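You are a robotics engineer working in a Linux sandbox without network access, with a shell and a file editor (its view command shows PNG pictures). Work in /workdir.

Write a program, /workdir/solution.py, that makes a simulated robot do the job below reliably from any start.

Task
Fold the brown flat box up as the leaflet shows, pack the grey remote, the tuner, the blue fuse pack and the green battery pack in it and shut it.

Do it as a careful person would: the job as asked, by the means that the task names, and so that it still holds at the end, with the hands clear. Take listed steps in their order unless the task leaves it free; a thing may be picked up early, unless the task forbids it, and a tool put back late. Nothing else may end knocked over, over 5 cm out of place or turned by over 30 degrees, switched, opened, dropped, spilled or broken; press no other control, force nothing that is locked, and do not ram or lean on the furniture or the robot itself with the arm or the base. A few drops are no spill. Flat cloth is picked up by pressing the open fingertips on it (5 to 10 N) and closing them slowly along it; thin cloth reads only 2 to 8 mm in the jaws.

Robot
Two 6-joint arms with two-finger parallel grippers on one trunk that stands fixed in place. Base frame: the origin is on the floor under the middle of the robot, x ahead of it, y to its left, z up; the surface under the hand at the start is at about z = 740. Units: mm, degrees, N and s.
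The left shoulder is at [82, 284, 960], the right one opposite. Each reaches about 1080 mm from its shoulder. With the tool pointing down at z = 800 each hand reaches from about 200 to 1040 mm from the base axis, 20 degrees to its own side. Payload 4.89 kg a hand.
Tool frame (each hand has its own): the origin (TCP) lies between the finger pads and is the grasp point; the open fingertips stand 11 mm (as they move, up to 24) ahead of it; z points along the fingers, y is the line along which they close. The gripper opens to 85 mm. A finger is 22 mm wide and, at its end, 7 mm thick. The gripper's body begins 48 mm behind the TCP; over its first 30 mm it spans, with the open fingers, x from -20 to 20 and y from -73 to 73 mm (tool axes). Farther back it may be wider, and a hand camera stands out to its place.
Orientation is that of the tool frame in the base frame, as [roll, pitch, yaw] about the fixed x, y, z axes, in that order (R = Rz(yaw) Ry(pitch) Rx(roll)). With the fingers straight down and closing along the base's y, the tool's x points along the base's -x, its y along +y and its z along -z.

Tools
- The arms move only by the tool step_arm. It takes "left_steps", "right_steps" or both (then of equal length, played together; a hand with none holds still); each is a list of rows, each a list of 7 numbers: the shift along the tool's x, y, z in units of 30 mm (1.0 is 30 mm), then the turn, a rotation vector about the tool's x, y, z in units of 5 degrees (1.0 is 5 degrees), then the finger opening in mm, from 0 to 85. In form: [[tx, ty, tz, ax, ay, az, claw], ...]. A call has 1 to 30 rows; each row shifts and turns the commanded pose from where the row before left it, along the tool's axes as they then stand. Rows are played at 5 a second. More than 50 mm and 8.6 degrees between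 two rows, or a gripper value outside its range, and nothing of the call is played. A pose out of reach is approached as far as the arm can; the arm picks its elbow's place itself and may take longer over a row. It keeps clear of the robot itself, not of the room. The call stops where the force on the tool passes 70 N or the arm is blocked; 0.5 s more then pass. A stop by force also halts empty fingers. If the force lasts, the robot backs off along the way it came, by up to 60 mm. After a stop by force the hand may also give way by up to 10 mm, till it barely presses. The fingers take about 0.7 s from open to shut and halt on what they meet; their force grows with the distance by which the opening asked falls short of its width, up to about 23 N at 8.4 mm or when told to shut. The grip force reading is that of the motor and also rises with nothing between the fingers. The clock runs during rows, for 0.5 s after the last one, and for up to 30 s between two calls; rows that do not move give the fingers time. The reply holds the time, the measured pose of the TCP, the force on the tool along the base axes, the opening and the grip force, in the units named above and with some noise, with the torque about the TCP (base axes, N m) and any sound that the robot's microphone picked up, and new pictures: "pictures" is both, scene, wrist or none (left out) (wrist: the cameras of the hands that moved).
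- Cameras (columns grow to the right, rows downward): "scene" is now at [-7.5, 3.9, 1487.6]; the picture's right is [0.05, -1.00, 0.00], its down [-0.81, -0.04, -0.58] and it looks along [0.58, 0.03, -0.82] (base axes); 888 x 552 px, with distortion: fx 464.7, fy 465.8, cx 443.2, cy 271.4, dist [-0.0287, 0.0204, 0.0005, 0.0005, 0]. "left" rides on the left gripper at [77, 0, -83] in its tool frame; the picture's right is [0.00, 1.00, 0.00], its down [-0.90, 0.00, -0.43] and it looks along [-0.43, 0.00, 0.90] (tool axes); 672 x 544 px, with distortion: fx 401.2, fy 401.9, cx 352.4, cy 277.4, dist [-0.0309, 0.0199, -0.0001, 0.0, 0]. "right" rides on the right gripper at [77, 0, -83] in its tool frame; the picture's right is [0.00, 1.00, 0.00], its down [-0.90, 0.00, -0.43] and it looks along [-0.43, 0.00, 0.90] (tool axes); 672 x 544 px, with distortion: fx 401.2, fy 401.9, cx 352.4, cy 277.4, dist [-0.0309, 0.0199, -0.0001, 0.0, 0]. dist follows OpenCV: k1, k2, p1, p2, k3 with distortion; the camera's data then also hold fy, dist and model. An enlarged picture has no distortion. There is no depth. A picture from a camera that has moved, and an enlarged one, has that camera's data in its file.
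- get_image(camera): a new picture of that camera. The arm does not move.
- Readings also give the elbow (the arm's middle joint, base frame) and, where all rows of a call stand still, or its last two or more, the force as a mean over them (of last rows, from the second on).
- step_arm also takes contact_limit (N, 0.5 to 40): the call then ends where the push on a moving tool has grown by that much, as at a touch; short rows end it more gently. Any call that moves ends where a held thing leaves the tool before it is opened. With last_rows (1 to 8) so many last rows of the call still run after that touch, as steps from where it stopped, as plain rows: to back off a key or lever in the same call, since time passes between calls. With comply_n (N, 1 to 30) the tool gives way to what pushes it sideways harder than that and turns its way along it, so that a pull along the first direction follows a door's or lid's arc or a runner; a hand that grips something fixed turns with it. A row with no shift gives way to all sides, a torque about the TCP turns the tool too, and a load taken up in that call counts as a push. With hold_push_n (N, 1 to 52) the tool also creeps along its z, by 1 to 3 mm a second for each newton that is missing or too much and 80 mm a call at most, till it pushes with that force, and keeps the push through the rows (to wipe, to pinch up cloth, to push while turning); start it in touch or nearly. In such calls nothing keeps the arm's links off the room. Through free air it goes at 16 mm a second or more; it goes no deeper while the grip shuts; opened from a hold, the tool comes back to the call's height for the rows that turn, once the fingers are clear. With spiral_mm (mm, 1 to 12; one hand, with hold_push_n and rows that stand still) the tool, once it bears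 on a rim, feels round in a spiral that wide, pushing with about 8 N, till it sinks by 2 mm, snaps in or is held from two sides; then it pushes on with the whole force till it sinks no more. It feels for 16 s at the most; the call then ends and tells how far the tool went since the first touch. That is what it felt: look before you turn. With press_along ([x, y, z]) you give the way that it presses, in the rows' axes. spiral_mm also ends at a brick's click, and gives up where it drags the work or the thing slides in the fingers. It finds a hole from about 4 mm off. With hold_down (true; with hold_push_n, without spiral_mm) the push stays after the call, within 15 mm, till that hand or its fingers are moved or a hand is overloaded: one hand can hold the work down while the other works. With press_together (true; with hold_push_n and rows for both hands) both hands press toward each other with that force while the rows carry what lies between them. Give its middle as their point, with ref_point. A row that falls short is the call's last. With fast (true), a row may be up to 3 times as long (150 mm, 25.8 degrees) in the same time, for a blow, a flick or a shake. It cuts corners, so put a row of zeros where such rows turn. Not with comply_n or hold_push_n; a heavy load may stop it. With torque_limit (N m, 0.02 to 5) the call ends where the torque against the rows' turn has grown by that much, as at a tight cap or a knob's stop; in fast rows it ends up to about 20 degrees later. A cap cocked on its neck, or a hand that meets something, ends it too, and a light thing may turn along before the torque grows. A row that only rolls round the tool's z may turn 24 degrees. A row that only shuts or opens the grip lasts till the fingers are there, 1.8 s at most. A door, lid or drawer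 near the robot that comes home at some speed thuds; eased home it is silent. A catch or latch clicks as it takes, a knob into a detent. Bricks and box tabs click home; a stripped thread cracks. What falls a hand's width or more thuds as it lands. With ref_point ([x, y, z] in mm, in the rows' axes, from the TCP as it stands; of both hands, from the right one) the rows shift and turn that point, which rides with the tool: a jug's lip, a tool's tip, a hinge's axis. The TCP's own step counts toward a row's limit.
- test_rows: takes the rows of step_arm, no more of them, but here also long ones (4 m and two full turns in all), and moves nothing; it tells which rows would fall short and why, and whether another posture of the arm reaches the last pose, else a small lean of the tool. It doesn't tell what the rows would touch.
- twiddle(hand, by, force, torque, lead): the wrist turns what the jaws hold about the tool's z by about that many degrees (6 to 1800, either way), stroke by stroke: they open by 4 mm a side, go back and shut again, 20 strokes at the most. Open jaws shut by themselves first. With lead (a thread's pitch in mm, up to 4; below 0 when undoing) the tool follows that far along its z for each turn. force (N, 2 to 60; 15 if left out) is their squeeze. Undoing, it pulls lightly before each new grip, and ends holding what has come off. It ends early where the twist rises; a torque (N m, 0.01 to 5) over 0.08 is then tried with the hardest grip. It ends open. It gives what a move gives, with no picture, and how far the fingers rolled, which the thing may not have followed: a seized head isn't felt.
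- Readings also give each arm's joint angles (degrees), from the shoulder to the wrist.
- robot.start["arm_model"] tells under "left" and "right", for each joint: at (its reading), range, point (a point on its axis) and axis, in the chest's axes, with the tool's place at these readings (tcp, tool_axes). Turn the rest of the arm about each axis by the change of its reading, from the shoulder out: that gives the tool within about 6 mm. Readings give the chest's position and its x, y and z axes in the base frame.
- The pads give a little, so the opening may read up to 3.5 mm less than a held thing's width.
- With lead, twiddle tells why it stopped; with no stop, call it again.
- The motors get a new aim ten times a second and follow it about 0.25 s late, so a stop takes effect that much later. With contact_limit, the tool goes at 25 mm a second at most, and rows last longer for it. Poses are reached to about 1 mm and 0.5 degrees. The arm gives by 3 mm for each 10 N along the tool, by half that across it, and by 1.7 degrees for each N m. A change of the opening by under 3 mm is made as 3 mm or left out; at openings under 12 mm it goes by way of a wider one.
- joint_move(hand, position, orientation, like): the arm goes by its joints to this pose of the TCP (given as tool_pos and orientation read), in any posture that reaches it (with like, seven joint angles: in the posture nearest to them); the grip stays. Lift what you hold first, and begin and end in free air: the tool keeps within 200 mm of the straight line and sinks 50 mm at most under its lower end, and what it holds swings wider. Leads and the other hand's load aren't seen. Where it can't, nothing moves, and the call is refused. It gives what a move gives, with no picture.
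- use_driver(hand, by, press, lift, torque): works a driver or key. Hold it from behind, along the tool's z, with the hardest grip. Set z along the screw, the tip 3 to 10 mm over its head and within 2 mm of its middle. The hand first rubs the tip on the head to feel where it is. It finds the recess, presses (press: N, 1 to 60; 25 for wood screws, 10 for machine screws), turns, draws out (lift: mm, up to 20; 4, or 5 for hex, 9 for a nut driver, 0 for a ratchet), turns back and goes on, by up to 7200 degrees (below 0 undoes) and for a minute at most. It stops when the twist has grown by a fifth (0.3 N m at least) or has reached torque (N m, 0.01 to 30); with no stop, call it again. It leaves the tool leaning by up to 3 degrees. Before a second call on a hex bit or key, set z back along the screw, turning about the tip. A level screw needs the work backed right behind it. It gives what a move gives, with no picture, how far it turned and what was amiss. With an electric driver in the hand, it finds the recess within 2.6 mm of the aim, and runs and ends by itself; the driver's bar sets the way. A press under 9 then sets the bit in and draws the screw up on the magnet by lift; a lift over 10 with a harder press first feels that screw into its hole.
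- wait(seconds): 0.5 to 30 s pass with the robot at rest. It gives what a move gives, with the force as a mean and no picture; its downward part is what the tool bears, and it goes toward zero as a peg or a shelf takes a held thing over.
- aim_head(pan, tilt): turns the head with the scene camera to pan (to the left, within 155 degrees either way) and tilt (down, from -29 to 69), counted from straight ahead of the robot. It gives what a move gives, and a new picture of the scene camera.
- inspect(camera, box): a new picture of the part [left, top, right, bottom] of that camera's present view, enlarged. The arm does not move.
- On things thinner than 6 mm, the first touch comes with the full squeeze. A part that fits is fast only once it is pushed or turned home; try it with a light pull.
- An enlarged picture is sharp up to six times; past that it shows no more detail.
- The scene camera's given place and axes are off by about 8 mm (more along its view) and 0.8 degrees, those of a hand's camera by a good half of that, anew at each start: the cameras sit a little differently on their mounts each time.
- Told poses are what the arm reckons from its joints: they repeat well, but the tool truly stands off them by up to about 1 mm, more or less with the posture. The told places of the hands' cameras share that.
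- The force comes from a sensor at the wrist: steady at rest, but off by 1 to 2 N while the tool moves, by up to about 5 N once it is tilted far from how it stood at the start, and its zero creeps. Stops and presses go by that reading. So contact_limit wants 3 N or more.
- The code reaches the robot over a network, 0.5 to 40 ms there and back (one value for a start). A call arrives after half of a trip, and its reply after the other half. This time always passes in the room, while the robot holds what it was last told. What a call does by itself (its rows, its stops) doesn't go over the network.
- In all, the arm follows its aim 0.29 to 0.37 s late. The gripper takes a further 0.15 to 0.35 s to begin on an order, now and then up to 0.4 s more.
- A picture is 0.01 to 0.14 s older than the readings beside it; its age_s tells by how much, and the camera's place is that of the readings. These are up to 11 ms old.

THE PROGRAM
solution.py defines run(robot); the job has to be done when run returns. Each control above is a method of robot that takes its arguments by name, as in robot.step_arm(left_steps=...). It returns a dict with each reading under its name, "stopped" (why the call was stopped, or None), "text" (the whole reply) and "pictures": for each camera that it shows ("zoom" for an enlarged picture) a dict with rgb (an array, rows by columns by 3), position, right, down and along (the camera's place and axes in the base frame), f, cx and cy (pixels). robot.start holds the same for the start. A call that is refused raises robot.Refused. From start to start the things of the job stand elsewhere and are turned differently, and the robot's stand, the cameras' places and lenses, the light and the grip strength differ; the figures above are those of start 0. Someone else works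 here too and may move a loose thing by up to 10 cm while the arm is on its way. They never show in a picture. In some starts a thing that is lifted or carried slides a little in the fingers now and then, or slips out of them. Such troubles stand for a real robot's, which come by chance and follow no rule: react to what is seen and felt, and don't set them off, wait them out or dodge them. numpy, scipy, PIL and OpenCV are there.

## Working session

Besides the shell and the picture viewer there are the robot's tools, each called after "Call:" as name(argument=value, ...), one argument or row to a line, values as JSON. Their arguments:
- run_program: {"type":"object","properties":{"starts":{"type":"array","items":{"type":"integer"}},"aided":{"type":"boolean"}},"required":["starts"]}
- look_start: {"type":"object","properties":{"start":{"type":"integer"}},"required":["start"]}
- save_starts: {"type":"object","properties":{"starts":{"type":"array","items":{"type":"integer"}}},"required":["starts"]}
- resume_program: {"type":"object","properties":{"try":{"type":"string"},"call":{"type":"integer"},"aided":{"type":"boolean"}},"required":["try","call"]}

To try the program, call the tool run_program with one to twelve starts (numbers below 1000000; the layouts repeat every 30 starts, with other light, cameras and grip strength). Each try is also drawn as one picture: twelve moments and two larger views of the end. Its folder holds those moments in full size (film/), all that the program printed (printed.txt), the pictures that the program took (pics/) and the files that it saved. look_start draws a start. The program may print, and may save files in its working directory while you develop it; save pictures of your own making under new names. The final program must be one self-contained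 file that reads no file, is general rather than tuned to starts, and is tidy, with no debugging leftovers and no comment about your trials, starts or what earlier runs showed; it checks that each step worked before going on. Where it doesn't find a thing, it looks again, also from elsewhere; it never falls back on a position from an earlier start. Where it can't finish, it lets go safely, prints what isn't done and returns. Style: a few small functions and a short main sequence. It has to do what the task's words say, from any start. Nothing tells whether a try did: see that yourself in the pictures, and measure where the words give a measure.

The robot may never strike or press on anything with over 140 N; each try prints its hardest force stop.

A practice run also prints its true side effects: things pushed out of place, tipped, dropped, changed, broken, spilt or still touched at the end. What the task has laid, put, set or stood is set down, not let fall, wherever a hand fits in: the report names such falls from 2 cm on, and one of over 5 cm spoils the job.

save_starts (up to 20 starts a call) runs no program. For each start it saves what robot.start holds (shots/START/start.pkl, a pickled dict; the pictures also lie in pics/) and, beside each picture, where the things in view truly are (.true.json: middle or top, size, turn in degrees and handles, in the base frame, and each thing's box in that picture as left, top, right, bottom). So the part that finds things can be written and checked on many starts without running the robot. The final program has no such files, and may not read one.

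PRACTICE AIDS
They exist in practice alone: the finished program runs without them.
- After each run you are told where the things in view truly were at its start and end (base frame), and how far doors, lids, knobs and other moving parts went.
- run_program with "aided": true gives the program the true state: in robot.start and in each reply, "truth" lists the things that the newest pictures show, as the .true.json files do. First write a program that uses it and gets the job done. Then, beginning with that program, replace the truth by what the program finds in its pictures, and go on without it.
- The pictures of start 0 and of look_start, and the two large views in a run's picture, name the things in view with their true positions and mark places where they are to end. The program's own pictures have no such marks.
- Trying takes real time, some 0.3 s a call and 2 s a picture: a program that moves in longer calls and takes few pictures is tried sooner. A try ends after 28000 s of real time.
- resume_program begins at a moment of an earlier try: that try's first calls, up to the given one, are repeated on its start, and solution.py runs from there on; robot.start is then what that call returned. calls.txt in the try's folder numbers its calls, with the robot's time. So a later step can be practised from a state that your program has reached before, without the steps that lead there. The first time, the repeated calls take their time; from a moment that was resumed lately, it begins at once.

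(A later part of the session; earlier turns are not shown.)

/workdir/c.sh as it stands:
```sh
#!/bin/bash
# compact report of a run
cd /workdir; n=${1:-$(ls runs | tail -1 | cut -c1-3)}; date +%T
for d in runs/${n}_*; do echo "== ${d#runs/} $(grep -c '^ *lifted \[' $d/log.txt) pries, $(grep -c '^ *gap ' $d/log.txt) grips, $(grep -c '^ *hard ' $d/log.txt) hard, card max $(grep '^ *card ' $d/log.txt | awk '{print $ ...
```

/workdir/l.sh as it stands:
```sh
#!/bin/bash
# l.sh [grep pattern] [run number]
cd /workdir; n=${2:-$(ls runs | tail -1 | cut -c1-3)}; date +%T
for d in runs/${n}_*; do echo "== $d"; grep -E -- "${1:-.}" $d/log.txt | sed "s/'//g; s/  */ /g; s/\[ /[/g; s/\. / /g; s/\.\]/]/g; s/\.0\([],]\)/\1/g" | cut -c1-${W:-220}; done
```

Call:
run_program(
  starts=[10,0,5,12,17,18,20,21],
  aided=true,
)

```text
start 10: the program ran to its end; ended at 741 s after 433 calls; force stops 0; side effects: none; picture: runs/051_start10/film.png
truly, at the start (base frame, mm): brown flat box middle [649.0, -123.0, 741.0], turned 0.0 degrees; grey remote middle [646.0, -440.0, 749.0], turned -153.0 degrees; brown flat box inside top [649.0, -122.0, 743.0], turned 0.0 degrees; tuner middle [824.0, -387.0, 748.0], turned -107.0 degrees; blue fuse pack middle [603.0, 263.0, 751.0], turned 31.0 degrees; green battery pack middle [519.0, 283.0, 749.0], turned 73.0 degrees; brown flat box lid flap middle [650.0, 194.0, 741.0], turned to 0.0 degrees (shut 90.0, open 0.0); brown flat box lid middle [650.0, 93.0, 741.0], turned to 0.0 degrees (shut 90.0, open 0.0); brown flat box right lid wing middle [765.0, 95.0, 741.0], turned to 0.0 degrees (shut 90.0, open 0.0); brown flat box inner wall middle [648.0, -288.0, 741.0], turned to -0.0 degrees (shut 90.0, open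 0.0); brown flat box wall top middle [648.0, -262.0, 741.0], turned to -0.0 degrees (shut 90.0, open 0.0); brown flat box left front ear middle [522.0, -235.0, 741.0], turned to -0.0 degrees (shut 90.0, open 0.0); brown flat box left lid wing middle [534.0, 97.0, 741.0], turned to 0.0 degrees (shut 90.0, open 0.0); brown flat box front wall middle [648.0, -234.0, 741.0], turned to -0.0 degrees (shut 90.0, open 0.0); brown flat box back wall middle [649.0, -13.0, 741.0], turned to -0.0 degrees (shut 90.0, open 0.0); brown flat box right back ear middle [775.0, -14.0, 741.0], turned to 0.0 degrees (shut 90.0, open 0.0)
truly, at the end (base frame, mm): brown flat box middle [649.0, -134.0, 741.0], turned -1.0 degrees; grey remote middle [701.0, -126.0, 752.0], turned 177.0 degrees; brown flat box inside top [649.0, -132.0, 743.0], turned -1.0 degrees; tuner middle [621.0, -164.0, 751.0], turned -91.0 degrees; blue fuse pack middle [595.0, -91.0, 754.0], turned -93.0 degrees; green battery pack middle [647.0, -93.0, 752.0], turned 89.0 degrees; brown flat box wall top middle [647.0, -217.0, 790.0], turned to 90.5 degrees (shut 90.0, open 0.0); brown flat box left front ear middle [575.0, -215.0, 766.0], turned to 89.6 degrees (shut 90.0, open 0.0); brown flat box front wall middle [647.0, -220.0, 766.0], turned to 89.4 degrees (shut 90.0, open 0.0); brown flat box lid flap middle [648.0, -209.0, 768.0], turned to 86.5 degrees (shut 90.0, open 0.0); brown flat box inner wall middle [648.0, -213.0, 766.0], turned to 88.6 degrees (shut 90.0, open 0.0); brown flat box right front ear middle [720.0, -219.0, 766.0], turned to 89.6 degrees (shut 90.0, open 0.0); brown flat box lid middle [650.0, -126.0, 789.0], turned to 93.1 degrees (shut 90.0, open 0.0); brown flat box left lid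 wing middle [552.0, -127.0, 770.0], turned to 89.7 degrees (shut 90.0, open 0.0); brown flat box left side middle [548.0, -131.0, 766.0], turned to 89.4 degrees (shut 90.0, open 0.0); brown flat box right lid wing middle [746.0, -132.0, 770.0], turned to 92.6 degrees (shut 90.0, open 0.0)
truly, parts that move: brown flat box lid flap turns from 90 (shut) to 0 (open) degrees: 0 at the start, 0 to 105.6 on the way, 86.5 at the end; brown flat box lid turns from 90 (shut) to 0 (open) degrees: 0 at the start, -2 to 93.1 on the way, 93.1 at the end; brown flat box right lid wing turns from 90 (shut) to 0 (open) degrees: 0 at the start, 0 to 165.3 on the way, 92.6 at the end; brown flat box inner wall turns from 90 (shut) to 0 (open) degrees: -0 at the start, -0 to 125.4 on the way, 88.6 at the end; brown flat box wall top turns from 90 (shut) to 0 (open) degrees: -0 at the start, -0 to 92.1 on the way, 90.5 at the end; brown flat box left front ear turns from 90 (shut) to 0 (open) degrees: -0 at the start, -62.1 to 144.5 on the way, 89.6 at the end; brown flat box left lid wing turns from 90 (shut) to 0 (open) degrees: 0 at the start, 0 to 166.5 on the way, 89.7 at the end; brown flat box front wall turns from 90 (shut) to 0 (open) degrees: -0 at the start, -0 to 92.1 on the way, 89.4 at the end

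start 0: the program ran to its end; ended at 701 s after 409 calls; force stops 0; side effects: none; picture: runs/051_start0/film.png
truly, at the start (base frame, mm): brown flat box middle [499.0, -30.0, 741.0], turned 4.0 degrees; grey remote middle [445.0, -311.0, 749.0], turned -52.0 degrees; brown flat box inside top [499.0, -28.0, 743.0], turned 4.0 degrees; tuner middle [598.0, -258.0, 748.0], turned -133.0 degrees; blue fuse pack middle [585.0, 486.0, 751.0], turned -156.0 degrees; green battery pack middle [593.0, 410.0, 749.0], turned -44.0 degrees; brown flat box wall top middle [509.0, -168.0, 741.0], turned to -0.0 degrees (shut 90.0, open 0.0); brown flat box inner wall middle [511.0, -194.0, 741.0], turned to -0.0 degrees (shut 90.0, open 0.0); brown flat box front wall middle [507.0, -140.0, 741.0], turned to -0.0 degrees (shut 90.0, open 0.0); brown flat box right front ear middle [632.0, -133.0, 741.0], turned to -0.0 degrees (shut 90.0, open 0.0); brown flat box left front ear middle [382.0, -151.0, 741.0], turned to -0.0 degrees (shut 90.0, open 0.0); brown flat box right side middle [624.0, -20.0, 741.0], turned to 0.0 degrees (shut 90.0, open 0.0); brown flat box right lid wing middle [598.0, 198.0, 741.0], turned to 0.0 degrees (shut 90.0, open 0.0); brown flat box lid flap middle [475.0, 287.0, 741.0], turned to 0.0 degrees (shut 90.0, open 0.0); brown flat box left side middle [373.0, -39.0, 741.0], turned to 0.0 degrees (shut 90.0, open 0.0); brown flat box back wall middle [491.0, 81.0, 741.0], turned to -0.0 degrees (shut 90.0, open 0.0)
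truly, at the end (base frame, mm): brown flat box middle [497.0, -36.0, 741.0], turned 4.0 degrees; grey remote middle [548.0, -25.0, 752.0], turned 4.0 degrees; brown flat box inside top [497.0, -34.0, 743.0], turned 4.0 degrees; tuner middle [471.0, -69.0, 751.0], turned -86.0 degrees; blue fuse pack middle [439.0, -2.0, 754.0], turned 93.0 degrees; green battery pack middle [491.0, 5.0, 752.0], turned -86.0 degrees; brown flat box wall top middle [503.0, -119.0, 790.0], turned to 90.3 degrees (shut 90.0, open 0.0); brown flat box right front ear middle [576.0, -114.0, 766.0], turned to 89.6 degrees (shut 90.0, open 0.0); brown flat box front wall middle [504.0, -123.0, 766.0], turned to 89.4 degrees (shut 90.0, open 0.0); brown flat box inner wall middle [503.0, -115.0, 766.0], turned to 88.8 degrees (shut 90.0, open 0.0); brown flat box lid flap middle [503.0, -111.0, 769.0], turned to 86.7 degrees (shut 90.0, open 0.0); brown flat box left front ear middle [431.0, -124.0, 766.0], turned to 89.6 degrees (shut 90.0, open 0.0); brown flat box right back ear middle [566.0, 53.0, 766.0], turned to 89.4 degrees (shut 90.0, open 0.0); brown flat box lid middle [497.0, -29.0, 789.0], turned to 92.9 degrees (shut 90.0, open 0.0); brown flat box back wall middle [491.0, 52.0, 766.0], turned to 87.4 degrees (shut 90.0, open 0.0); brown flat box right lid wing middle [592.0, -25.0, 771.0], turned to 95.1 degrees (shut 90.0, open 0.0)
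truly, parts that move: brown flat box wall top turns from 90 (shut) to 0 (open) degrees: -0 at the start, -0 to 91.9 on the way, 90.3 at the end; brown flat box inner wall turns from 90 (shut) to 0 (open) degrees: -0 at the start, -0 to 124 on the way, 88.8 at the end; brown flat box front wall turns from 90 (shut) to 0 (open) degrees: -0 at the start, -0 to 91.6 on the way, 89.4 at the end; brown flat box right front ear turns from 90 (shut) to 0 (open) degrees: -0 at the start, -51.5 to 147.8 on the way, 89.6 at the end; brown flat box left front ear turns from 90 (shut) to 0 (open) degrees: -0 at the start, -52.4 to 144.9 on the way, 89.6 at the end; brown flat box right side turns from 90 (shut) to 0 (open) degrees: 0 at the start, 0 to 152.5 on the way, 89.4 at the end; brown flat box right lid wing turns from 90 (shut) to 0 (open) degrees: 0 at the start, 0 to 169.7 on the way, 95.1 at the end; brown flat box lid flap turns from 90 (shut) to 0 (open) degrees: 0 at the start, 0 to 102.9 on the way, 86.7 at the end

start 5: the program ran to its end; ended at 724 s after 418 calls; force stops 0; side effects: none; picture: runs/051_start5/film.png
truly, at the start (base frame, mm): brown flat box middle [553.0, 32.0, 741.0], turned 19.0 degrees; grey remote middle [530.0, -319.0, 749.0], turned 26.0 degrees; brown flat box inside top [553.0, 34.0, 743.0], turned 19.0 degrees; tuner middle [733.0, -256.0, 748.0], turned 162.0 degrees; blue fuse pack middle [611.0, 402.0, 751.0], turned 58.0 degrees; green battery pack middle [490.0, 430.0, 749.0], turned -19.0 degrees; brown flat box right lid wing middle [591.0, 277.0, 741.0], turned to 0.0 degrees (shut 90.0, open 0.0); brown flat box inner wall middle [607.0, -124.0, 741.0], turned to -0.0 degrees (shut 90.0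, open 0.0); brown flat box wall top middle [598.0, -98.0, 741.0], turned to -0.0 degrees (shut 90.0, open 0.0); brown flat box front wall middle [589.0, -72.0, 741.0], turned to -0.0 degrees (shut 90.0, open 0.0); brown flat box right back ear middle [636.0, 177.0, 741.0], turned to 0.0 degrees (shut 90.0, open 0.0); brown flat box lid flap middle [450.0, 332.0, 741.0], turned to 0.0 degrees (shut 90.0, open 0.0); brown flat box right front ear middle [709.0, -33.0, 741.0], turned to -0.0 degrees (shut 90.0, open 0.0); brown flat box left front ear middle [471.0, -115.0, 741.0], turned to -0.0 degrees (shut 90.0, open 0.0); brown flat box lid middle [483.0, 237.0, 741.0], turned to -0.0 degrees (shut 90.0, open 0.0); leaflet middle [889.0, 115.0, 873.0], turned -92.0 degrees
truly, at the end (base frame, mm): brown flat box middle [556.0, 23.0, 741.0], turned 18.0 degrees; grey remote middle [602.0, 47.0, 752.0], turned 16.0 degrees; brown flat box inside top [556.0, 25.0, 743.0], turned 18.0 degrees; tuner middle [529.0, -17.0, 751.0], turned 107.0 degrees; blue fuse pack middle [492.0, 44.0, 754.0], turned 106.0 degrees; green battery pack middle [541.0, 61.0, 752.0], turned -72.0 degrees; brown flat box right back ear middle [602.0, 126.0, 766.0], turned to 89.4 degrees (shut 90.0, open 0.0); brown flat box back wall middle [529.0, 107.0, 766.0], turned to 87.4 degrees (shut 90.0, open 0.0); brown flat box wall top middle [582.0, -56.0, 790.0], turned to 89.7 degrees (shut 90.0, open 0.0); brown flat box left front ear middle [512.0, -78.0, 766.0], turned to 89.6 degrees (shut 90.0, open 0.0); brown flat box front wall middle [583.0, -59.0, 766.0], turned to 89.4 degrees (shut 90.0, open 0.0); brown flat box left back ear middle [460.0, 80.0, 766.0], turned to 89.4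 degrees (shut 90.0, open 0.0); brown flat box inner wall middle [580.0, -53.0, 766.0], turned to 89.5 degrees (shut 90.0, open 0.0); brown flat box right lid wing middle [646.0, 56.0, 770.0], turned to 93.9 degrees (shut 90.0, open 0.0); brown flat box lid middle [554.0, 30.0, 789.0], turned to 93.1 degrees (shut 90.0, open 0.0); brown flat box lid flap middle [579.0, -48.0, 768.0], turned to 86.6 degrees (shut 90.0, open 0.0)
truly, parts that move: brown flat box right lid wing turns from 90 (shut) to 0 (open) degrees: 0 at the start, 0 to 167.8 on the way, 93.9 at the end; brown flat box inner wall turns from 90 (shut) to 0 (open) degrees: -0 at the start, -0 to 125 on the way, 89.5 at the end; brown flat box wall top turns from 90 (shut) to 0 (open) degrees: -0 at the start, -0 to 91.3 on the way, 89.7 at the end; brown flat box front wall turns from 90 (shut) to 0 (open) degrees: -0 at the start, -0 to 92 on the way, 89.4 at the end; brown flat box right back ear turns from 90 (shut) to 0 (open) degrees: 0 at the start, -33.7 to 170.4 on the way, 89.4 at the end; brown flat box lid flap turns from 90 (shut) to 0 (open) degrees: 0 at the start, 0 to 101.4 on the way, 86.6 at the end; brown flat box right front ear turns from 90 (shut) to 0 (open) degrees: -0 at the start, -33.8 to 144.3 on the way, 89.6 at the end; brown flat box left front ear turns from 90 (shut) to 0 (open) degrees: -0 at the start, -52.8 to 149.4 on the way, 89.6 at the end

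start 12: the program ran to its end; ended at 732 s after 426 calls; force stops 0; side effects: none; picture: runs/051_start12/film.png
truly, at the start (base frame, mm): brown flat box middle [611.0, -131.0, 741.0], turned 13.0 degrees; grey remote middle [536.0, -404.0, 749.0], turned -6.0 degrees; brown flat box inside top [610.0, -129.0, 743.0], turned 13.0 degrees; tuner middle [702.0, -449.0, 748.0], turned 45.0 degrees; blue fuse pack middle [552.0, 326.0, 751.0], turned -162.0 degrees; green battery pack middle [682.0, 279.0, 749.0], turned 169.0 degrees; brown flat box inner wall middle [647.0, -292.0, 741.0], turned to -0.0 degrees (shut 90.0, open 0.0); brown flat box wall top middle [641.0, -266.0, 741.0], turned to -0.0 degrees (shut 90.0, open 0.0); brown flat box lid middle [564.0, 80.0, 741.0], turned to 0.0 degrees (shut 90.0, open 0.0); brown flat box front wall middle [635.0, -239.0, 741.0], turned to -0.0 degrees (shut 90.0, open 0.0); brown flat box lid flap middle [542.0, 179.0, 741.0], turned to 0.0 degrees (shut 90.0, open 0.0); brown flat box left lid wing middle [450.0, 58.0, 741.0], turned to 0.0 degrees (shut 90.0, open 0.0); brown flat box back wall middle [587.0, -23.0, 741.0], turned to -0.0 degrees (shut 90.0, open 0.0); brown flat box right lid wing middle [676.0, 108.0, 741.0], turned to 0.0 degrees (shut 90.0, open 0.0); brown flat box right front ear middle [758.0, -213.0, 741.0], turned to -0.0 degrees (shut 90.0, open 0.0); brown flat box left front ear middle [513.0, -268.0, 741.0], turned to -0.0 degrees (shut 90.0, open 0.0)
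truly, at the end (base frame, mm): brown flat box middle [613.0, -141.0, 741.0], turned 12.0 degrees; grey remote middle [660.0, -121.0, 752.0], turned 11.0 degrees; brown flat box inside top [612.0, -140.0, 743.0], turned 12.0 degrees; tuner middle [580.0, -181.0, 751.0], turned 101.0 degrees; blue fuse pack middle [549.0, -113.0, 754.0], turned 100.0 degrees; green battery pack middle [600.0, -103.0, 752.0], turned 101.0 degrees; brown flat box wall top middle [630.0, -223.0, 790.0], turned to 89.5 degrees (shut 90.0, open 0.0); brown flat box left front ear middle [558.0, -238.0, 766.0], turned to 89.6 degrees (shut 90.0, open 0.0); brown flat box front wall middle [630.0, -226.0, 766.0], turned to 89.4 degrees (shut 90.0, open 0.0); brown flat box lid flap middle [628.0, -215.0, 769.0], turned to 86.7 degrees (shut 90.0, open 0.0); brown flat box inner wall middle [629.0, -219.0, 766.0], turned to 89.6 degrees (shut 90.0, open 0.0); brown flat box lid middle [611.0, -134.0, 789.0], turned to 92.9 degrees (shut 90.0, open 0.0); brown flat box right front ear middle [701.0, -208.0, 766.0], turned to 89.6 degrees (shut 90.0, open 0.0); brown flat box left lid wing middle [517.0, -157.0, 770.0], turned to 89.5 degrees (shut 90.0, open 0.0); brown flat box left side middle [513.0, -162.0, 766.0], turned to 89.3 degrees (shut 90.0, open 0.0); brown flat box right lid wing middle [705.0, -118.0, 770.0], turned to 94.8 degrees (shut 90.0, open 0.0)
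truly, parts that move: brown flat box inner wall turns from 90 (shut) to 0 (open) degrees: -0 at the start, -0 to 123 on the way, 89.6 at the end; brown flat box wall top turns from 90 (shut) to 0 (open) degrees: -0 at the start, -0.2 to 91.1 on the way, 89.5 at the end; brown flat box lid turns from 90 (shut) to 0 (open) degrees: 0 at the start, -1.9 to 92.9 on the way, 92.9 at the end; brown flat box front wall turns from 90 (shut) to 0 (open) degrees: -0 at the start, -0.1 to 92.2 on the way, 89.4 at the end; brown flat box lid flap turns from 90 (shut) to 0 (open) degrees: 0 at the start, 0 to 102.5 on the way, 86.7 at the end; brown flat box left lid wing turns from 90 (shut) to 0 (open) degrees: 0 at the start, 0 to 166.9 on the way, 89.5 at the end; brown flat box back wall turns from 90 (shut) to 0 (open) degrees: -0 at the start, -1.3 to 90.7 on the way, 87.4 at the end; brown flat box right lid wing turns from 90 (shut) to 0 (open) degrees: 0 at the start, 0 to 168.8 on the way, 94.8 at the end

start 17: the program ran to its end; ended at 703 s after 416 calls; force stops 0; side effects: none; picture: runs/051_start17/film.png
truly, at the start (base frame, mm): brown flat box middle [561.0, -176.0, 741.0], turned 7.0 degrees; grey remote middle [530.0, -456.0, 749.0], turned -33.0 degrees; brown flat box inside top [561.0, -174.0, 743.0], turned 7.0 degrees; tuner middle [800.0, -323.0, 748.0], turned -82.0 degrees; blue fuse pack middle [741.0, 324.0, 751.0], turned 166.0 degrees; green battery pack middle [527.0, 290.0, 749.0], turned -126.0 degrees; brown flat box lid flap middle [520.0, 139.0, 741.0], turned to 0.0 degrees (shut 90.0, open 0.0); brown flat box lid middle [533.0, 38.0, 741.0], turned to 0.0 degrees (shut 90.0, open 0.0); brown flat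 box right lid wing middle [647.0, 57.0, 741.0], turned to 0.0 degrees (shut 90.0, open 0.0); brown flat box inner wall middle [583.0, -340.0, 741.0], turned to -0.0 degrees (shut 90.0, open 0.0); brown flat box left lid wing middle [418.0, 27.0, 741.0], turned to 0.0 degrees (shut 90.0, open 0.0); brown flat box wall top middle [579.0, -313.0, 741.0], turned to -0.0 degrees (shut 90.0, open 0.0); brown flat box right front ear middle [700.0, -271.0, 741.0], turned to -0.0 degrees (shut 90.0, open 0.0); brown flat box front wall middle [576.0, -286.0, 741.0], turned to -0.0 degrees (shut 90.0, open 0.0); brown flat box back wall middle [547.0, -66.0, 741.0], turned to -0.0 degrees (shut 90.0, open 0.0); brown flat box right back ear middle [671.0, -50.0, 741.0], turned to 0.0 degrees (shut 90.0, open 0.0)
truly, at the end (base frame, mm): brown flat box middle [565.0, -185.0, 741.0], turned 6.0 degrees; grey remote middle [616.0, -171.0, 752.0], turned 4.0 degrees; brown flat box inside top [565.0, -183.0, 743.0], turned 6.0 degrees; tuner middle [541.0, -219.0, 751.0], turned -85.0 degrees; blue fuse pack middle [507.0, -148.0, 754.0], turned 94.0 degrees; green battery pack middle [559.0, -146.0, 752.0], turned 95.0 degrees; brown flat box wall top middle [573.0, -268.0, 790.0], turned to 90.1 degrees (shut 90.0, open 0.0); brown flat box lid flap middle [573.0, -260.0, 769.0], turned to 86.7 degrees (shut 90.0, open 0.0); brown flat box front wall middle [574.0, -272.0, 766.0], turned to 89.4 degrees (shut 90.0, open 0.0); brown flat box inner wall middle [573.0, -264.0, 766.0], turned to 89.1 degrees (shut 90.0, open 0.0); brown flat box left front ear middle [501.0, -275.0, 766.0], turned to 89.6 degrees (shut 90.0, open 0.0); brown flat box right front ear middle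 [646.0, -261.0, 766.0], turned to 89.6 degrees (shut 90.0, open 0.0); brown flat box lid middle [564.0, -178.0, 789.0], turned to 92.9 degrees (shut 90.0, open 0.0); brown flat box left lid wing middle [468.0, -191.0, 770.0], turned to 89.3 degrees (shut 90.0, open 0.0); brown flat box right lid wing middle [661.0, -172.0, 770.0], turned to 92.3 degrees (shut 90.0, open 0.0); brown flat box left side middle [464.0, -195.0, 766.0], turned to 89.3 degrees (shut 90.0, open 0.0)
truly, parts that move: brown flat box lid flap turns from 90 (shut) to 0 (open) degrees: 0 at the start, 0 to 103.4 on the way, 86.7 at the end; brown flat box lid turns from 90 (shut) to 0 (open) degrees: 0 at the start, -1.9 to 92.9 on the way, 92.9 at the end; brown flat box right lid wing turns from 90 (shut) to 0 (open) degrees: 0 at the start, 0 to 165.3 on the way, 92.3 at the end; brown flat box inner wall turns from 90 (shut) to 0 (open) degrees: -0 at the start, -0 to 126.1 on the way, 89.1 at the end; brown flat box left lid wing turns from 90 (shut) to 0 (open) degrees: 0 at the start, 0 to 167.4 on the way, 89.3 at the end; brown flat box wall top turns from 90 (shut) to 0 (open) degrees: -0 at the start, -0.2 to 91.7 on the way, 90.1 at the end; brown flat box right front ear turns from 90 (shut) to 0 (open) degrees: -0 at the start, -28.5 to 146.3 on the way, 89.6 at the end; brown flat box front wall turns from 90 (shut) to 0 (open) degrees: -0 at the start, -0.1 to 92.3 on the way, 89.4 at the end

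start 18: the program ran to its end; ended at 790 s after 478 calls; force stops 0; side effects: none; picture: runs/051_start18/film.png
truly, at the start (base frame, mm): brown flat box middle [628.0, -138.0, 741.0], turned 4.0 degrees; grey remote middle [581.0, -422.0, 749.0], turned 21.0 degrees; brown flat box inside top [628.0, -137.0, 743.0], turned 4.0 degrees; tuner middle [693.0, -408.0, 748.0], turned 119.0 degrees; blue fuse pack middle [552.0, 391.0, 751.0], turned 128.0 degrees; green battery pack middle [516.0, 268.0, 749.0], turned -2.0 degrees; brown flat box lid flap middle [605.0, 178.0, 741.0], turned to 0.0 degrees (shut 90.0, open 0.0); brown flat box lid middle [613.0, 78.0, 741.0], turned to 0.0 degrees (shut 90.0, open 0.0); brown flat box right lid wing middle [728.0, 89.0, 741.0], turned to 0.0 degrees (shut 90.0, open 0.0); brown flat box left lid wing middle [497.0, 72.0, 741.0], turned to 0.0 degrees (shut 90.0, open 0.0); brown flat box back wall middle [620.0, -28.0, 741.0], turned to -0.0 degrees (shut 90.0, open 0.0); brown flat box right back ear middle [745.0, -19.0, 741.0], turned to 0.0 degrees (shut 90.0, open 0.0); brown flat box left back ear middle [495.0, -37.0, 741.0], turned to 0.0 degrees (shut 90.0, open 0.0); brown flat box left front ear middle [511.0, -259.0, 741.0], turned to -0.0 degrees (shut 90.0, open 0.0); brown flat box inner wall middle [640.0, -303.0, 741.0], turned to -0.0 degrees (shut 90.0, open 0.0); brown flat box wall top middle [638.0, -276.0, 741.0], turned to -0.0 degrees (shut 90.0, open 0.0)
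truly, at the end (base frame, mm): brown flat box middle [631.0, -146.0, 741.0], turned 3.0 degrees; grey remote middle [680.0, -135.0, 752.0], turned 1.0 degrees; brown flat box inside top [631.0, -145.0, 743.0], turned 3.0 degrees; tuner middle [594.0, -178.0, 751.0], turned 93.0 degrees; blue fuse pack middle [572.0, -110.0, 754.0], turned 92.0 degrees; green battery pack middle [625.0, -107.0, 752.0], turned -87.0 degrees; brown flat box wall top middle [635.0, -230.0, 790.0], turned to 89.4 degrees (shut 90.0, open 0.0); brown flat box left front ear middle [563.0, -233.0, 766.0], turned to 89.6 degrees (shut 90.0, open 0.0); brown flat box front wall middle [635.0, -233.0, 766.0], turned to 89.4 degrees (shut 90.0, open 0.0); brown flat box lid flap middle [635.0, -221.0, 769.0], turned to 86.7 degrees (shut 90.0, open 0.0); brown flat box inner wall middle [635.0, -226.0, 766.0], turned to 89.7 degrees (shut 90.0, open 0.0); brown flat box lid middle [630.0, -139.0, 789.0], turned to 92.9 degrees (shut 90.0, open 0.0); brown flat box right front ear middle [708.0, -226.0, 766.0], turned to 89.6 degrees (shut 90.0, open 0.0); brown flat box left lid wing middle [534.0, -147.0, 770.0], turned to 89.6 degrees (shut 90.0, open 0.0); brown flat box left side middle [529.0, -152.0, 766.0], turned to 89.3 degrees (shut 90.0, open 0.0); brown flat box right lid wing middle [727.0, -137.0, 770.0], turned to 93.1 degrees (shut 90.0, open 0.0)
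truly, parts that move: brown flat box lid flap turns from 90 (shut) to 0 (open) degrees: 0 at the start, 0 to 105.2 on the way, 86.7 at the end; brown flat box lid turns from 90 (shut) to 0 (open) degrees: 0 at the start, -2 to 92.9 on the way, 92.9 at the end; brown flat box right lid wing turns from 90 (shut) to 0 (open) degrees: 0 at the start, 0 to 166.5 on the way, 93.1 at the end; brown flat box left lid wing turns from 90 (shut) to 0 (open) degrees: 0 at the start, 0 to 164.1 on the way, 89.6 at the end; brown flat box back wall turns from 90 (shut) to 0 (open) degrees: -0 at the start, -1.4 to 90.7 on the way, 87.4 at the end; brown flat box right back ear turns from 90 (shut) to 0 (open) degrees: 0 at the start, -32.9 to 166.6 on the way, 89.4 at the end; brown flat box left back ear turns from 90 (shut) to 0 (open) degrees: 0 at the start, -49.3 to 172 on the way, 89.4 at the end; brown flat box left front ear turns from 90 (shut) to 0 (open) degrees: -0 at the start, -49.3 to 147 on the way, 89.6 at the end

start 20: the program ran to its end; ended at 719 s after 423 calls; force stops 0; side effects: none; picture: runs/051_start20/film.png
truly, at the start (base frame, mm): brown flat box middle [581.0, -150.0, 741.0], turned 22.0 degrees; grey remote middle [740.0, -462.0, 749.0], turned -17.0 degrees; brown flat box inside top [580.0, -149.0, 743.0], turned 22.0 degrees; tuner middle [583.0, -430.0, 748.0], turned -38.0 degrees; blue fuse pack middle [596.0, 293.0, 751.0], turned -179.0 degrees; green battery pack middle [791.0, 267.0, 749.0], turned 163.0 degrees; brown flat box inner wall middle [642.0, -304.0, 741.0], turned to -0.0 degrees (shut 90.0, open 0.0); brown flat box left front ear middle [505.0, -301.0, 741.0], turned to -0.0 degrees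 (shut 90.0, open 0.0); brown flat box right lid wing middle [607.0, 96.0, 741.0], turned to 0.0 degrees (shut 90.0, open 0.0); brown flat box wall top middle [632.0, -279.0, 741.0], turned to -0.0 degrees (shut 90.0, open 0.0); brown flat box front wall middle [622.0, -253.0, 741.0], turned to -0.0 degrees (shut 90.0, open 0.0); brown flat box lid flap middle [464.0, 145.0, 741.0], turned to 0.0 degrees (shut 90.0, open 0.0); brown flat box right back ear middle [657.0, -2.0, 741.0], turned to 0.0 degrees (shut 90.0, open 0.0); brown flat box lid middle [501.0, 51.0, 741.0], turned to -0.0 degrees (shut 90.0, open 0.0); brown flat box left side middle [464.0, -197.0, 741.0], turned to 0.0 degrees (shut 90.0, open 0.0); brown flat box right front ear middle [739.0, -208.0, 741.0], turned to -0.0 degrees (shut 90.0, open 0.0)
truly, at the end (base frame, mm): brown flat box middle [594.0, -156.0, 741.0], turned 14.0 degrees; grey remote middle [640.0, -132.0, 752.0], turned 13.0 degrees; brown flat box inside top [593.0, -155.0, 743.0], turned 14.0 degrees; tuner middle [574.0, -194.0, 751.0], turned -77.0 degrees; blue fuse pack middle [530.0, -131.0, 754.0], turned 103.0 degrees; green battery pack middle [580.0, -118.0, 752.0], turned 104.0 degrees; brown flat box wall top middle [614.0, -237.0, 789.0], turned to 92.5 degrees (shut 90.0, open 0.0); brown flat box left front ear middle [543.0, -255.0, 766.0], turned to 89.6 degrees (shut 90.0, open 0.0); brown flat box lid flap middle [612.0, -229.0, 769.0], turned to 86.8 degrees (shut 90.0, open 0.0); brown flat box front wall middle [614.0, -241.0, 766.0], turned to 89.4 degrees (shut 90.0, open 0.0); brown flat box inner wall middle [613.0, -234.0, 766.0], turned to 86.7 degrees (shut 90.0, open 0.0); brown flat box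 lid middle [592.0, -149.0, 789.0], turned to 92.8 degrees (shut 90.0, open 0.0); brown flat box right front ear middle [684.0, -220.0, 766.0], turned to 89.6 degrees (shut 90.0, open 0.0); brown flat box left lid wing middle [498.0, -176.0, 771.0], turned to 89.6 degrees (shut 90.0, open 0.0); brown flat box left side middle [495.0, -181.0, 766.0], turned to 89.6 degrees (shut 90.0, open 0.0); brown flat box right lid wing middle [686.0, -130.0, 771.0], turned to 92.9 degrees (shut 90.0, open 0.0)
truly, parts that move: brown flat box inner wall turns from 90 (shut) to 0 (open) degrees: -0 at the start, -0 to 121.6 on the way, 86.7 at the end; brown flat box left front ear turns from 90 (shut) to 0 (open) degrees: -0 at the start, -56.2 to 148.1 on the way, 89.6 at the end; brown flat box right lid wing turns from 90 (shut) to 0 (open) degrees: 0 at the start, 0 to 165.6 on the way, 92.9 at the end; brown flat box wall top turns from 90 (shut) to 0 (open) degrees: -0 at the start, -0.1 to 93.9 on the way, 92.5 at the end; brown flat box front wall turns from 90 (shut) to 0 (open) degrees: -0 at the start, -0.1 to 91.9 on the way, 89.4 at the end; brown flat box lid flap turns from 90 (shut) to 0 (open) degrees: 0 at the start, 0 to 101.7 on the way, 86.8 at the end; brown flat box right back ear turns from 90 (shut) to 0 (open) degrees: 0 at the start, -40.1 to 169.5 on the way, 89.4 at the end; brown flat box lid turns from 90 (shut) to 0 (open) degrees: -0 at the start, -1.4 to 92.8 on the way, 92.8 at the end

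start 21: the program ran to its end; ended at 738 s after 431 calls; force stops 0; side effects: none; picture: runs/051_start21/film.png
truly, at the start (base frame, mm): brown flat box middle [647.0, 0.0, 741.0], turned 3.0 degrees; grey remote middle [613.0, -346.0, 749.0], turned -11.0 degrees; brown flat box inside top [647.0, 2.0, 743.0], turned 3.0 degrees; tuner middle [730.0, -328.0, 748.0], turned 135.0 degrees; blue fuse pack middle [601.0, 478.0, 751.0], turned 34.0 degrees; green battery pack middle [843.0, 293.0, 749.0], turned -67.0 degrees; brown flat box left front ear middle [527.0, -118.0, 741.0], turned to -0.0 degrees (shut 90.0, open 0.0); brown flat box inner wall middle [655.0, -165.0, 741.0], turned to -0.0 degrees (shut 90.0, open 0.0); brown flat box wall top middle [653.0, -138.0, 741.0], turned to -0.0 degrees (shut 90.0, open 0.0); brown flat box front wall middle [652.0, -111.0, 741.0], turned to -0.0 degrees (shut 90.0, open 0.0); brown flat box left lid wing middle [521.0, 214.0, 741.0], turned to 0.0 degrees (shut 90.0, open 0.0); brown flat box lid flap middle [632.0, 317.0, 741.0], turned to 0.0 degrees (shut 90.0, open 0.0); brown flat box lid middle [637.0, 216.0, 741.0], turned to 0.0 degrees (shut 90.0, open 0.0); brown flat box left side middle [521.0, -6.0, 741.0], turned to 0.0 degrees (shut 90.0, open 0.0); brown flat box left back ear middle [517.0, 104.0, 741.0], turned to 0.0 degrees (shut 90.0, open 0.0); brown flat box back wall middle [642.0, 111.0, 741.0], turned to -0.0 degrees (shut 90.0, open 0.0)
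truly, at the end (base frame, mm): brown flat box middle [661.0, -10.0, 741.0], turned 1.0 degrees; grey remote middle [712.0, 3.0, 752.0], turned -1.0 degrees; brown flat box inside top [661.0, -8.0, 743.0], turned 1.0 degrees; tuner middle [624.0, -43.0, 751.0], turned 90.0 degrees; blue fuse pack middle [605.0, 31.0, 754.0], turned -91.0 degrees; green battery pack middle [657.0, 31.0, 752.0], turned -89.0 degrees; brown flat box wall top middle [662.0, -94.0, 790.0], turned to 89.9 degrees (shut 90.0, open 0.0); brown flat box left front ear middle [590.0, -95.0, 766.0], turned to 89.6 degrees (shut 90.0, open 0.0); brown flat box front wall middle [662.0, -97.0, 766.0], turned to 89.4 degrees (shut 90.0, open 0.0); brown flat box inner wall middle [662.0, -90.0, 766.0], turned to 89.2 degrees (shut 90.0, open 0.0); brown flat box lid flap middle [662.0, -85.0, 769.0], turned to 86.6 degrees (shut 90.0, open 0.0); brown flat box left back ear middle [585.0, 72.0, 766.0], turned to 89.4 degrees (shut 90.0, open 0.0); brown flat box back wall middle [659.0, 78.0, 766.0], turned to 87.4 degrees (shut 90.0, open 0.0); brown flat box right back ear middle [734.0, 75.0, 766.0], turned to 89.4 degrees (shut 90.0, open 0.0); brown flat box lid middle [661.0, -3.0, 789.0], turned to 93.1 degrees (shut 90.0, open 0.0); brown flat box left lid wing middle [564.0, -8.0, 770.0], turned to 89.6 degrees (shut 90.0, open 0.0)
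truly, parts that move: brown flat box left front ear turns from 90 (shut) to 0 (open) degrees: -0 at the start, -62.8 to 146.9 on the way, 89.6 at the end; brown flat box inner wall turns from 90 (shut) to 0 (open) degrees: -0 at the start, -0 to 125.2 on the way, 89.2 at the end; brown flat box wall top turns from 90 (shut) to 0 (open) degrees: -0 at the start, -0 to 91.5 on the way, 89.9 at the end; brown flat box front wall turns from 90 (shut) to 0 (open) degrees: -0 at the start, -0.1 to 91.5 on the way, 89.4 at the end; brown flat box left lid wing turns from 90 (shut) to 0 (open) degrees: 0 at the start, 0 to 169.3 on the way, 89.6 at the end; brown flat box lid flap turns from 90 (shut) to 0 (open) degrees: 0 at the start, 0 to 102.2 on the way, 86.6 at the end; brown flat box lid turns from 90 (shut) to 0 (open) degrees: 0 at the start, -2 to 93.1 on the way, 93.1 at the end; brown flat box left side turns from 90 (shut) to 0 (open) degrees: 0 at the start, 0 to 155.9 on the way, 89.3 at the end
```

```bash
cd /workdir && ./c.sh 051; ./l.sh '^ *gap |^ *down \[|left the' 051 | cut -c1-110 | awk '/^==/{printf "\n%s: ",$2; next}{printf "%s |", $0}'
```

```text
01:18:48
== 051_start0 6 pries, 4 grips, 2 hard, card max 0.1, last 0.0, share min 0.38, done 701.4
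== 051_start10 6 pries, 5 grips, 2 hard, card max 0.12, last 0.0, share min 0.49, done 741.1
== 051_start12 6 pries, 5 grips, 2 hard, card max 0.1, last 0.0, share min 0.51, done 732.2
== 051_start17 6 pries, 4 grips, 2 hard, card max 0.09, last 0.0, share min 0.5, done 703.2
== 051_start18 6 pries, 5 grips, 2 hard, card max 0.07, last 0.02, share min 0.53, 
RETRY Trying again: the lid has not stayed shut.
RETRY Trying again: the lid has not stayed shut.
FAILED the lid has not stayed shut
== 051_start20 6 pries, 4 grips, 2 hard, card max 0.1, last 0.0, share min 0.46, done 718.6
RETRY Trying again: the wing is not between the fingers.
== 051_start21 6 pries, 4 grips, 2 hard, card max 0.11, last 0.0, share min 0.45, done 738.3
== 051_start5 6 pries, 4 grips, 2 hard, card max 0.07, last 0.0, share min 0.31, done 724.2
01:18:48 |
runs/051_start0:  gap 41.9 17.6 | down [1.6 0.6 -14.3] [1.4 0.2 0.5] 41.9 18.3 | gap 41.9 17.9 | down [0.1 0.4 -14.3] [1.5 0.2 1 ] 41.9 17.4 | gap 35.6 5.0 | down [0.2 -1.3 -13.8] [-0.1 0.1 -0.8] 35.6 5.3 | gap 32.0 17.7 | down [-0.3 0.2 -14.3] [0.2 0.3 0.4] 32.0 17.4 |
runs/051_start10:  STOP 158 276.7 stopped in row 1 (right hand): the held thing left the tool; the commanded pose  | STOP 170 293.8 stopped in row 3 (right hand): the held thing left the tool; the commanded pose  | gap 42.2 19.2 | down [0.3 -0.7 -13.8] [0.3 1.5 0 ] 42.2 19.5 | gap 42.2 19.3 | down [-0.3 -0.3 -14.5] [0.4 1.5 1.9] 42.2 18.9 | gap 35.7 7.4 | down [0.3 0.4 -13.6] [-0.1 -0.2 0.6] 35.7 10.4 | gap 31.9 19.5 | STOP 385 648.5 stopped in row 5 (left hand): the held thing left the tool; the commanded pose i | gap 31.9 18.9 | down [0.2 -0.4 -13.7] [0.4 -0.1 1.3] 31.9 19.2 |
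runs/051_start12:  STOP 165 284.6 stopped in row 1 (right hand): the held thing left the tool; the commanded pose  | gap 42.1 18.9 | down [2.6 -0.1 -13.3] [-0.5 -0.1 -0.4] 42.1 18.8 | gap 42.1 18.4 | STOP 338 572.8 stopped in row 12 (right hand): the held thing left the tool; the commanded pose | gap 42.1 19.0 | down [0.2 0 -14.2] [-0.4 0.7 -0.4] 42.1 18.5 | gap 35.6 10.3 | down [-0.7 0.2 -13.5] [0 0.3 0.4] 35.6 10.8 | gap 32.1 18.3 | down [-0.7 -0.6 -13.3] [0.2 0 0.4] 32.1 17.8 |
runs/051_start17:  STOP 158 274.4 stopped in row 1 (right hand): the held thing left the tool; the commanded pose  | STOP 159 275.7 stopped in row 4 (right hand): the held thing left the tool; the commanded pose  | STOP 160 277.2 stopped in row 4 (right hand): the held thing left the tool; the commanded pose  | STOP 161 278.7 stopped in row 4 (right hand): the held thing left the tool; the commanded pose  | STOP 162 280.1 stopped in row 1 (right hand): the held thing left the tool; the commanded pose  | gap 42.0 17.5 | down [1.1 0.1 -13.5] [2.2 -0.1 1.5] 42.0 17.6 | gap 42.0 17.8 | down [0.5 -0.1 -13.8] [2.9 -0.2 1.8] 42.0 17.7 | gap 36.0 5.5 | down [-0.8 -0.2 -14.2] [-0.1 0.7 -0.6] 35.5 5.1 | gap 32.0 18.1 | down [1.1 -1.8 -14.1] [0.1 0.1 -0.1] 32.0 17.7 |
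runs/051_start18:  STOP 161 267.5 stopped in row 1 (right hand): the held thing left the tool; the commanded pose  | STOP 165 272.6 stopped in row 1 (right hand): the held thing left the tool; the commanded pose  | STOP 173 284.7 stopped in row 3 (right hand): the held thing left the tool; the commanded pose  | gap 42.5 18.4 | down [0.4 0.6 -13.7] [-1.1 0.4 1 ] 42.5 18.0 | gap 41.9 17.6 | STOP 343 552.9 stopped in row 5 (right hand): the held thing left the tool; the commanded pose  | gap 41.9 17.6 | down [0.7 0.5 -14.1] [-0.7 0.9 0 ] 41.9 16.7 | gap 35.6 10.4 | down [-1.1 -0.6 -14.4] [-1.3 -0.5 1.3] 35.6 10.5 | gap 32.0 17.6 | down [0.6 0.3 -13.8] [-0.1 -0.2 1.1] 32.0 17.4 |
runs/051_start20:  STOP 166 281.0 stopped in row 3 (right hand): the held thing left the tool; the commanded pose  | gap 42.0 17.9 | down [1.3 0.1 -12.2] [0.3 1.2 1.7] 42.0 17.5 | gap 42.0 16.5 | down [0.3 -0.4 -13.7] [1.4 1.1 1.3] 42.0 17.4 | gap 36.0 8.0 | down [-0.6 -0.3 -14.1] [-0.6 0.9 -0.5] 35.7 9.1 | gap 32.1 17.0 | down [0.1 -0.5 -13.1] [-1 0.4 0 ] 32.1 17.7 |
runs/051_start21:  STOP 172 295.2 stopped in row 1 (right hand): the held thing left the tool; the commanded pose  | gap 42.0 16.5 | down [1.7 0.1 -13.3] [0.4 -0.1 1 ] 42.0 16.7 | gap 42.0 18.0 | down [-0.5 -1.3 -15.2] [1 0 0.6] 42.0 18.3 | gap 35.6 10.2 | down [-0 -0.3 -14 ] [-0.3 -0.4 0.2] 35.6 10.0 | gap 31.9 18.9 | down [0.3 0.2 -13.8] [-0.3 0.4 0.2] 31.9 18.5 |
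runs/051_start5:  STOP 157 276.6 stopped in row 1 (right hand): the held thing left the tool; the commanded pose  | gap 42.1 20.6 | down [-0.4 -1.2 -12.8] [0.3 -0.1 2.6] 42.1 20.4 | gap 42.1 20.9 | down [0.4 0.7 -13.9] [0.1 0.2 1.8] 42.1 20.6 | gap 35.6 6.0 | down [1.1 -0.5 -12.5] [-0.1 0.7 -0.6] 35.6 10.3 | gap 32.0 20.0 | down [0.4 0.4 -12.4] [-0.5 0.4 0.1] 32.0 20.7 |
```

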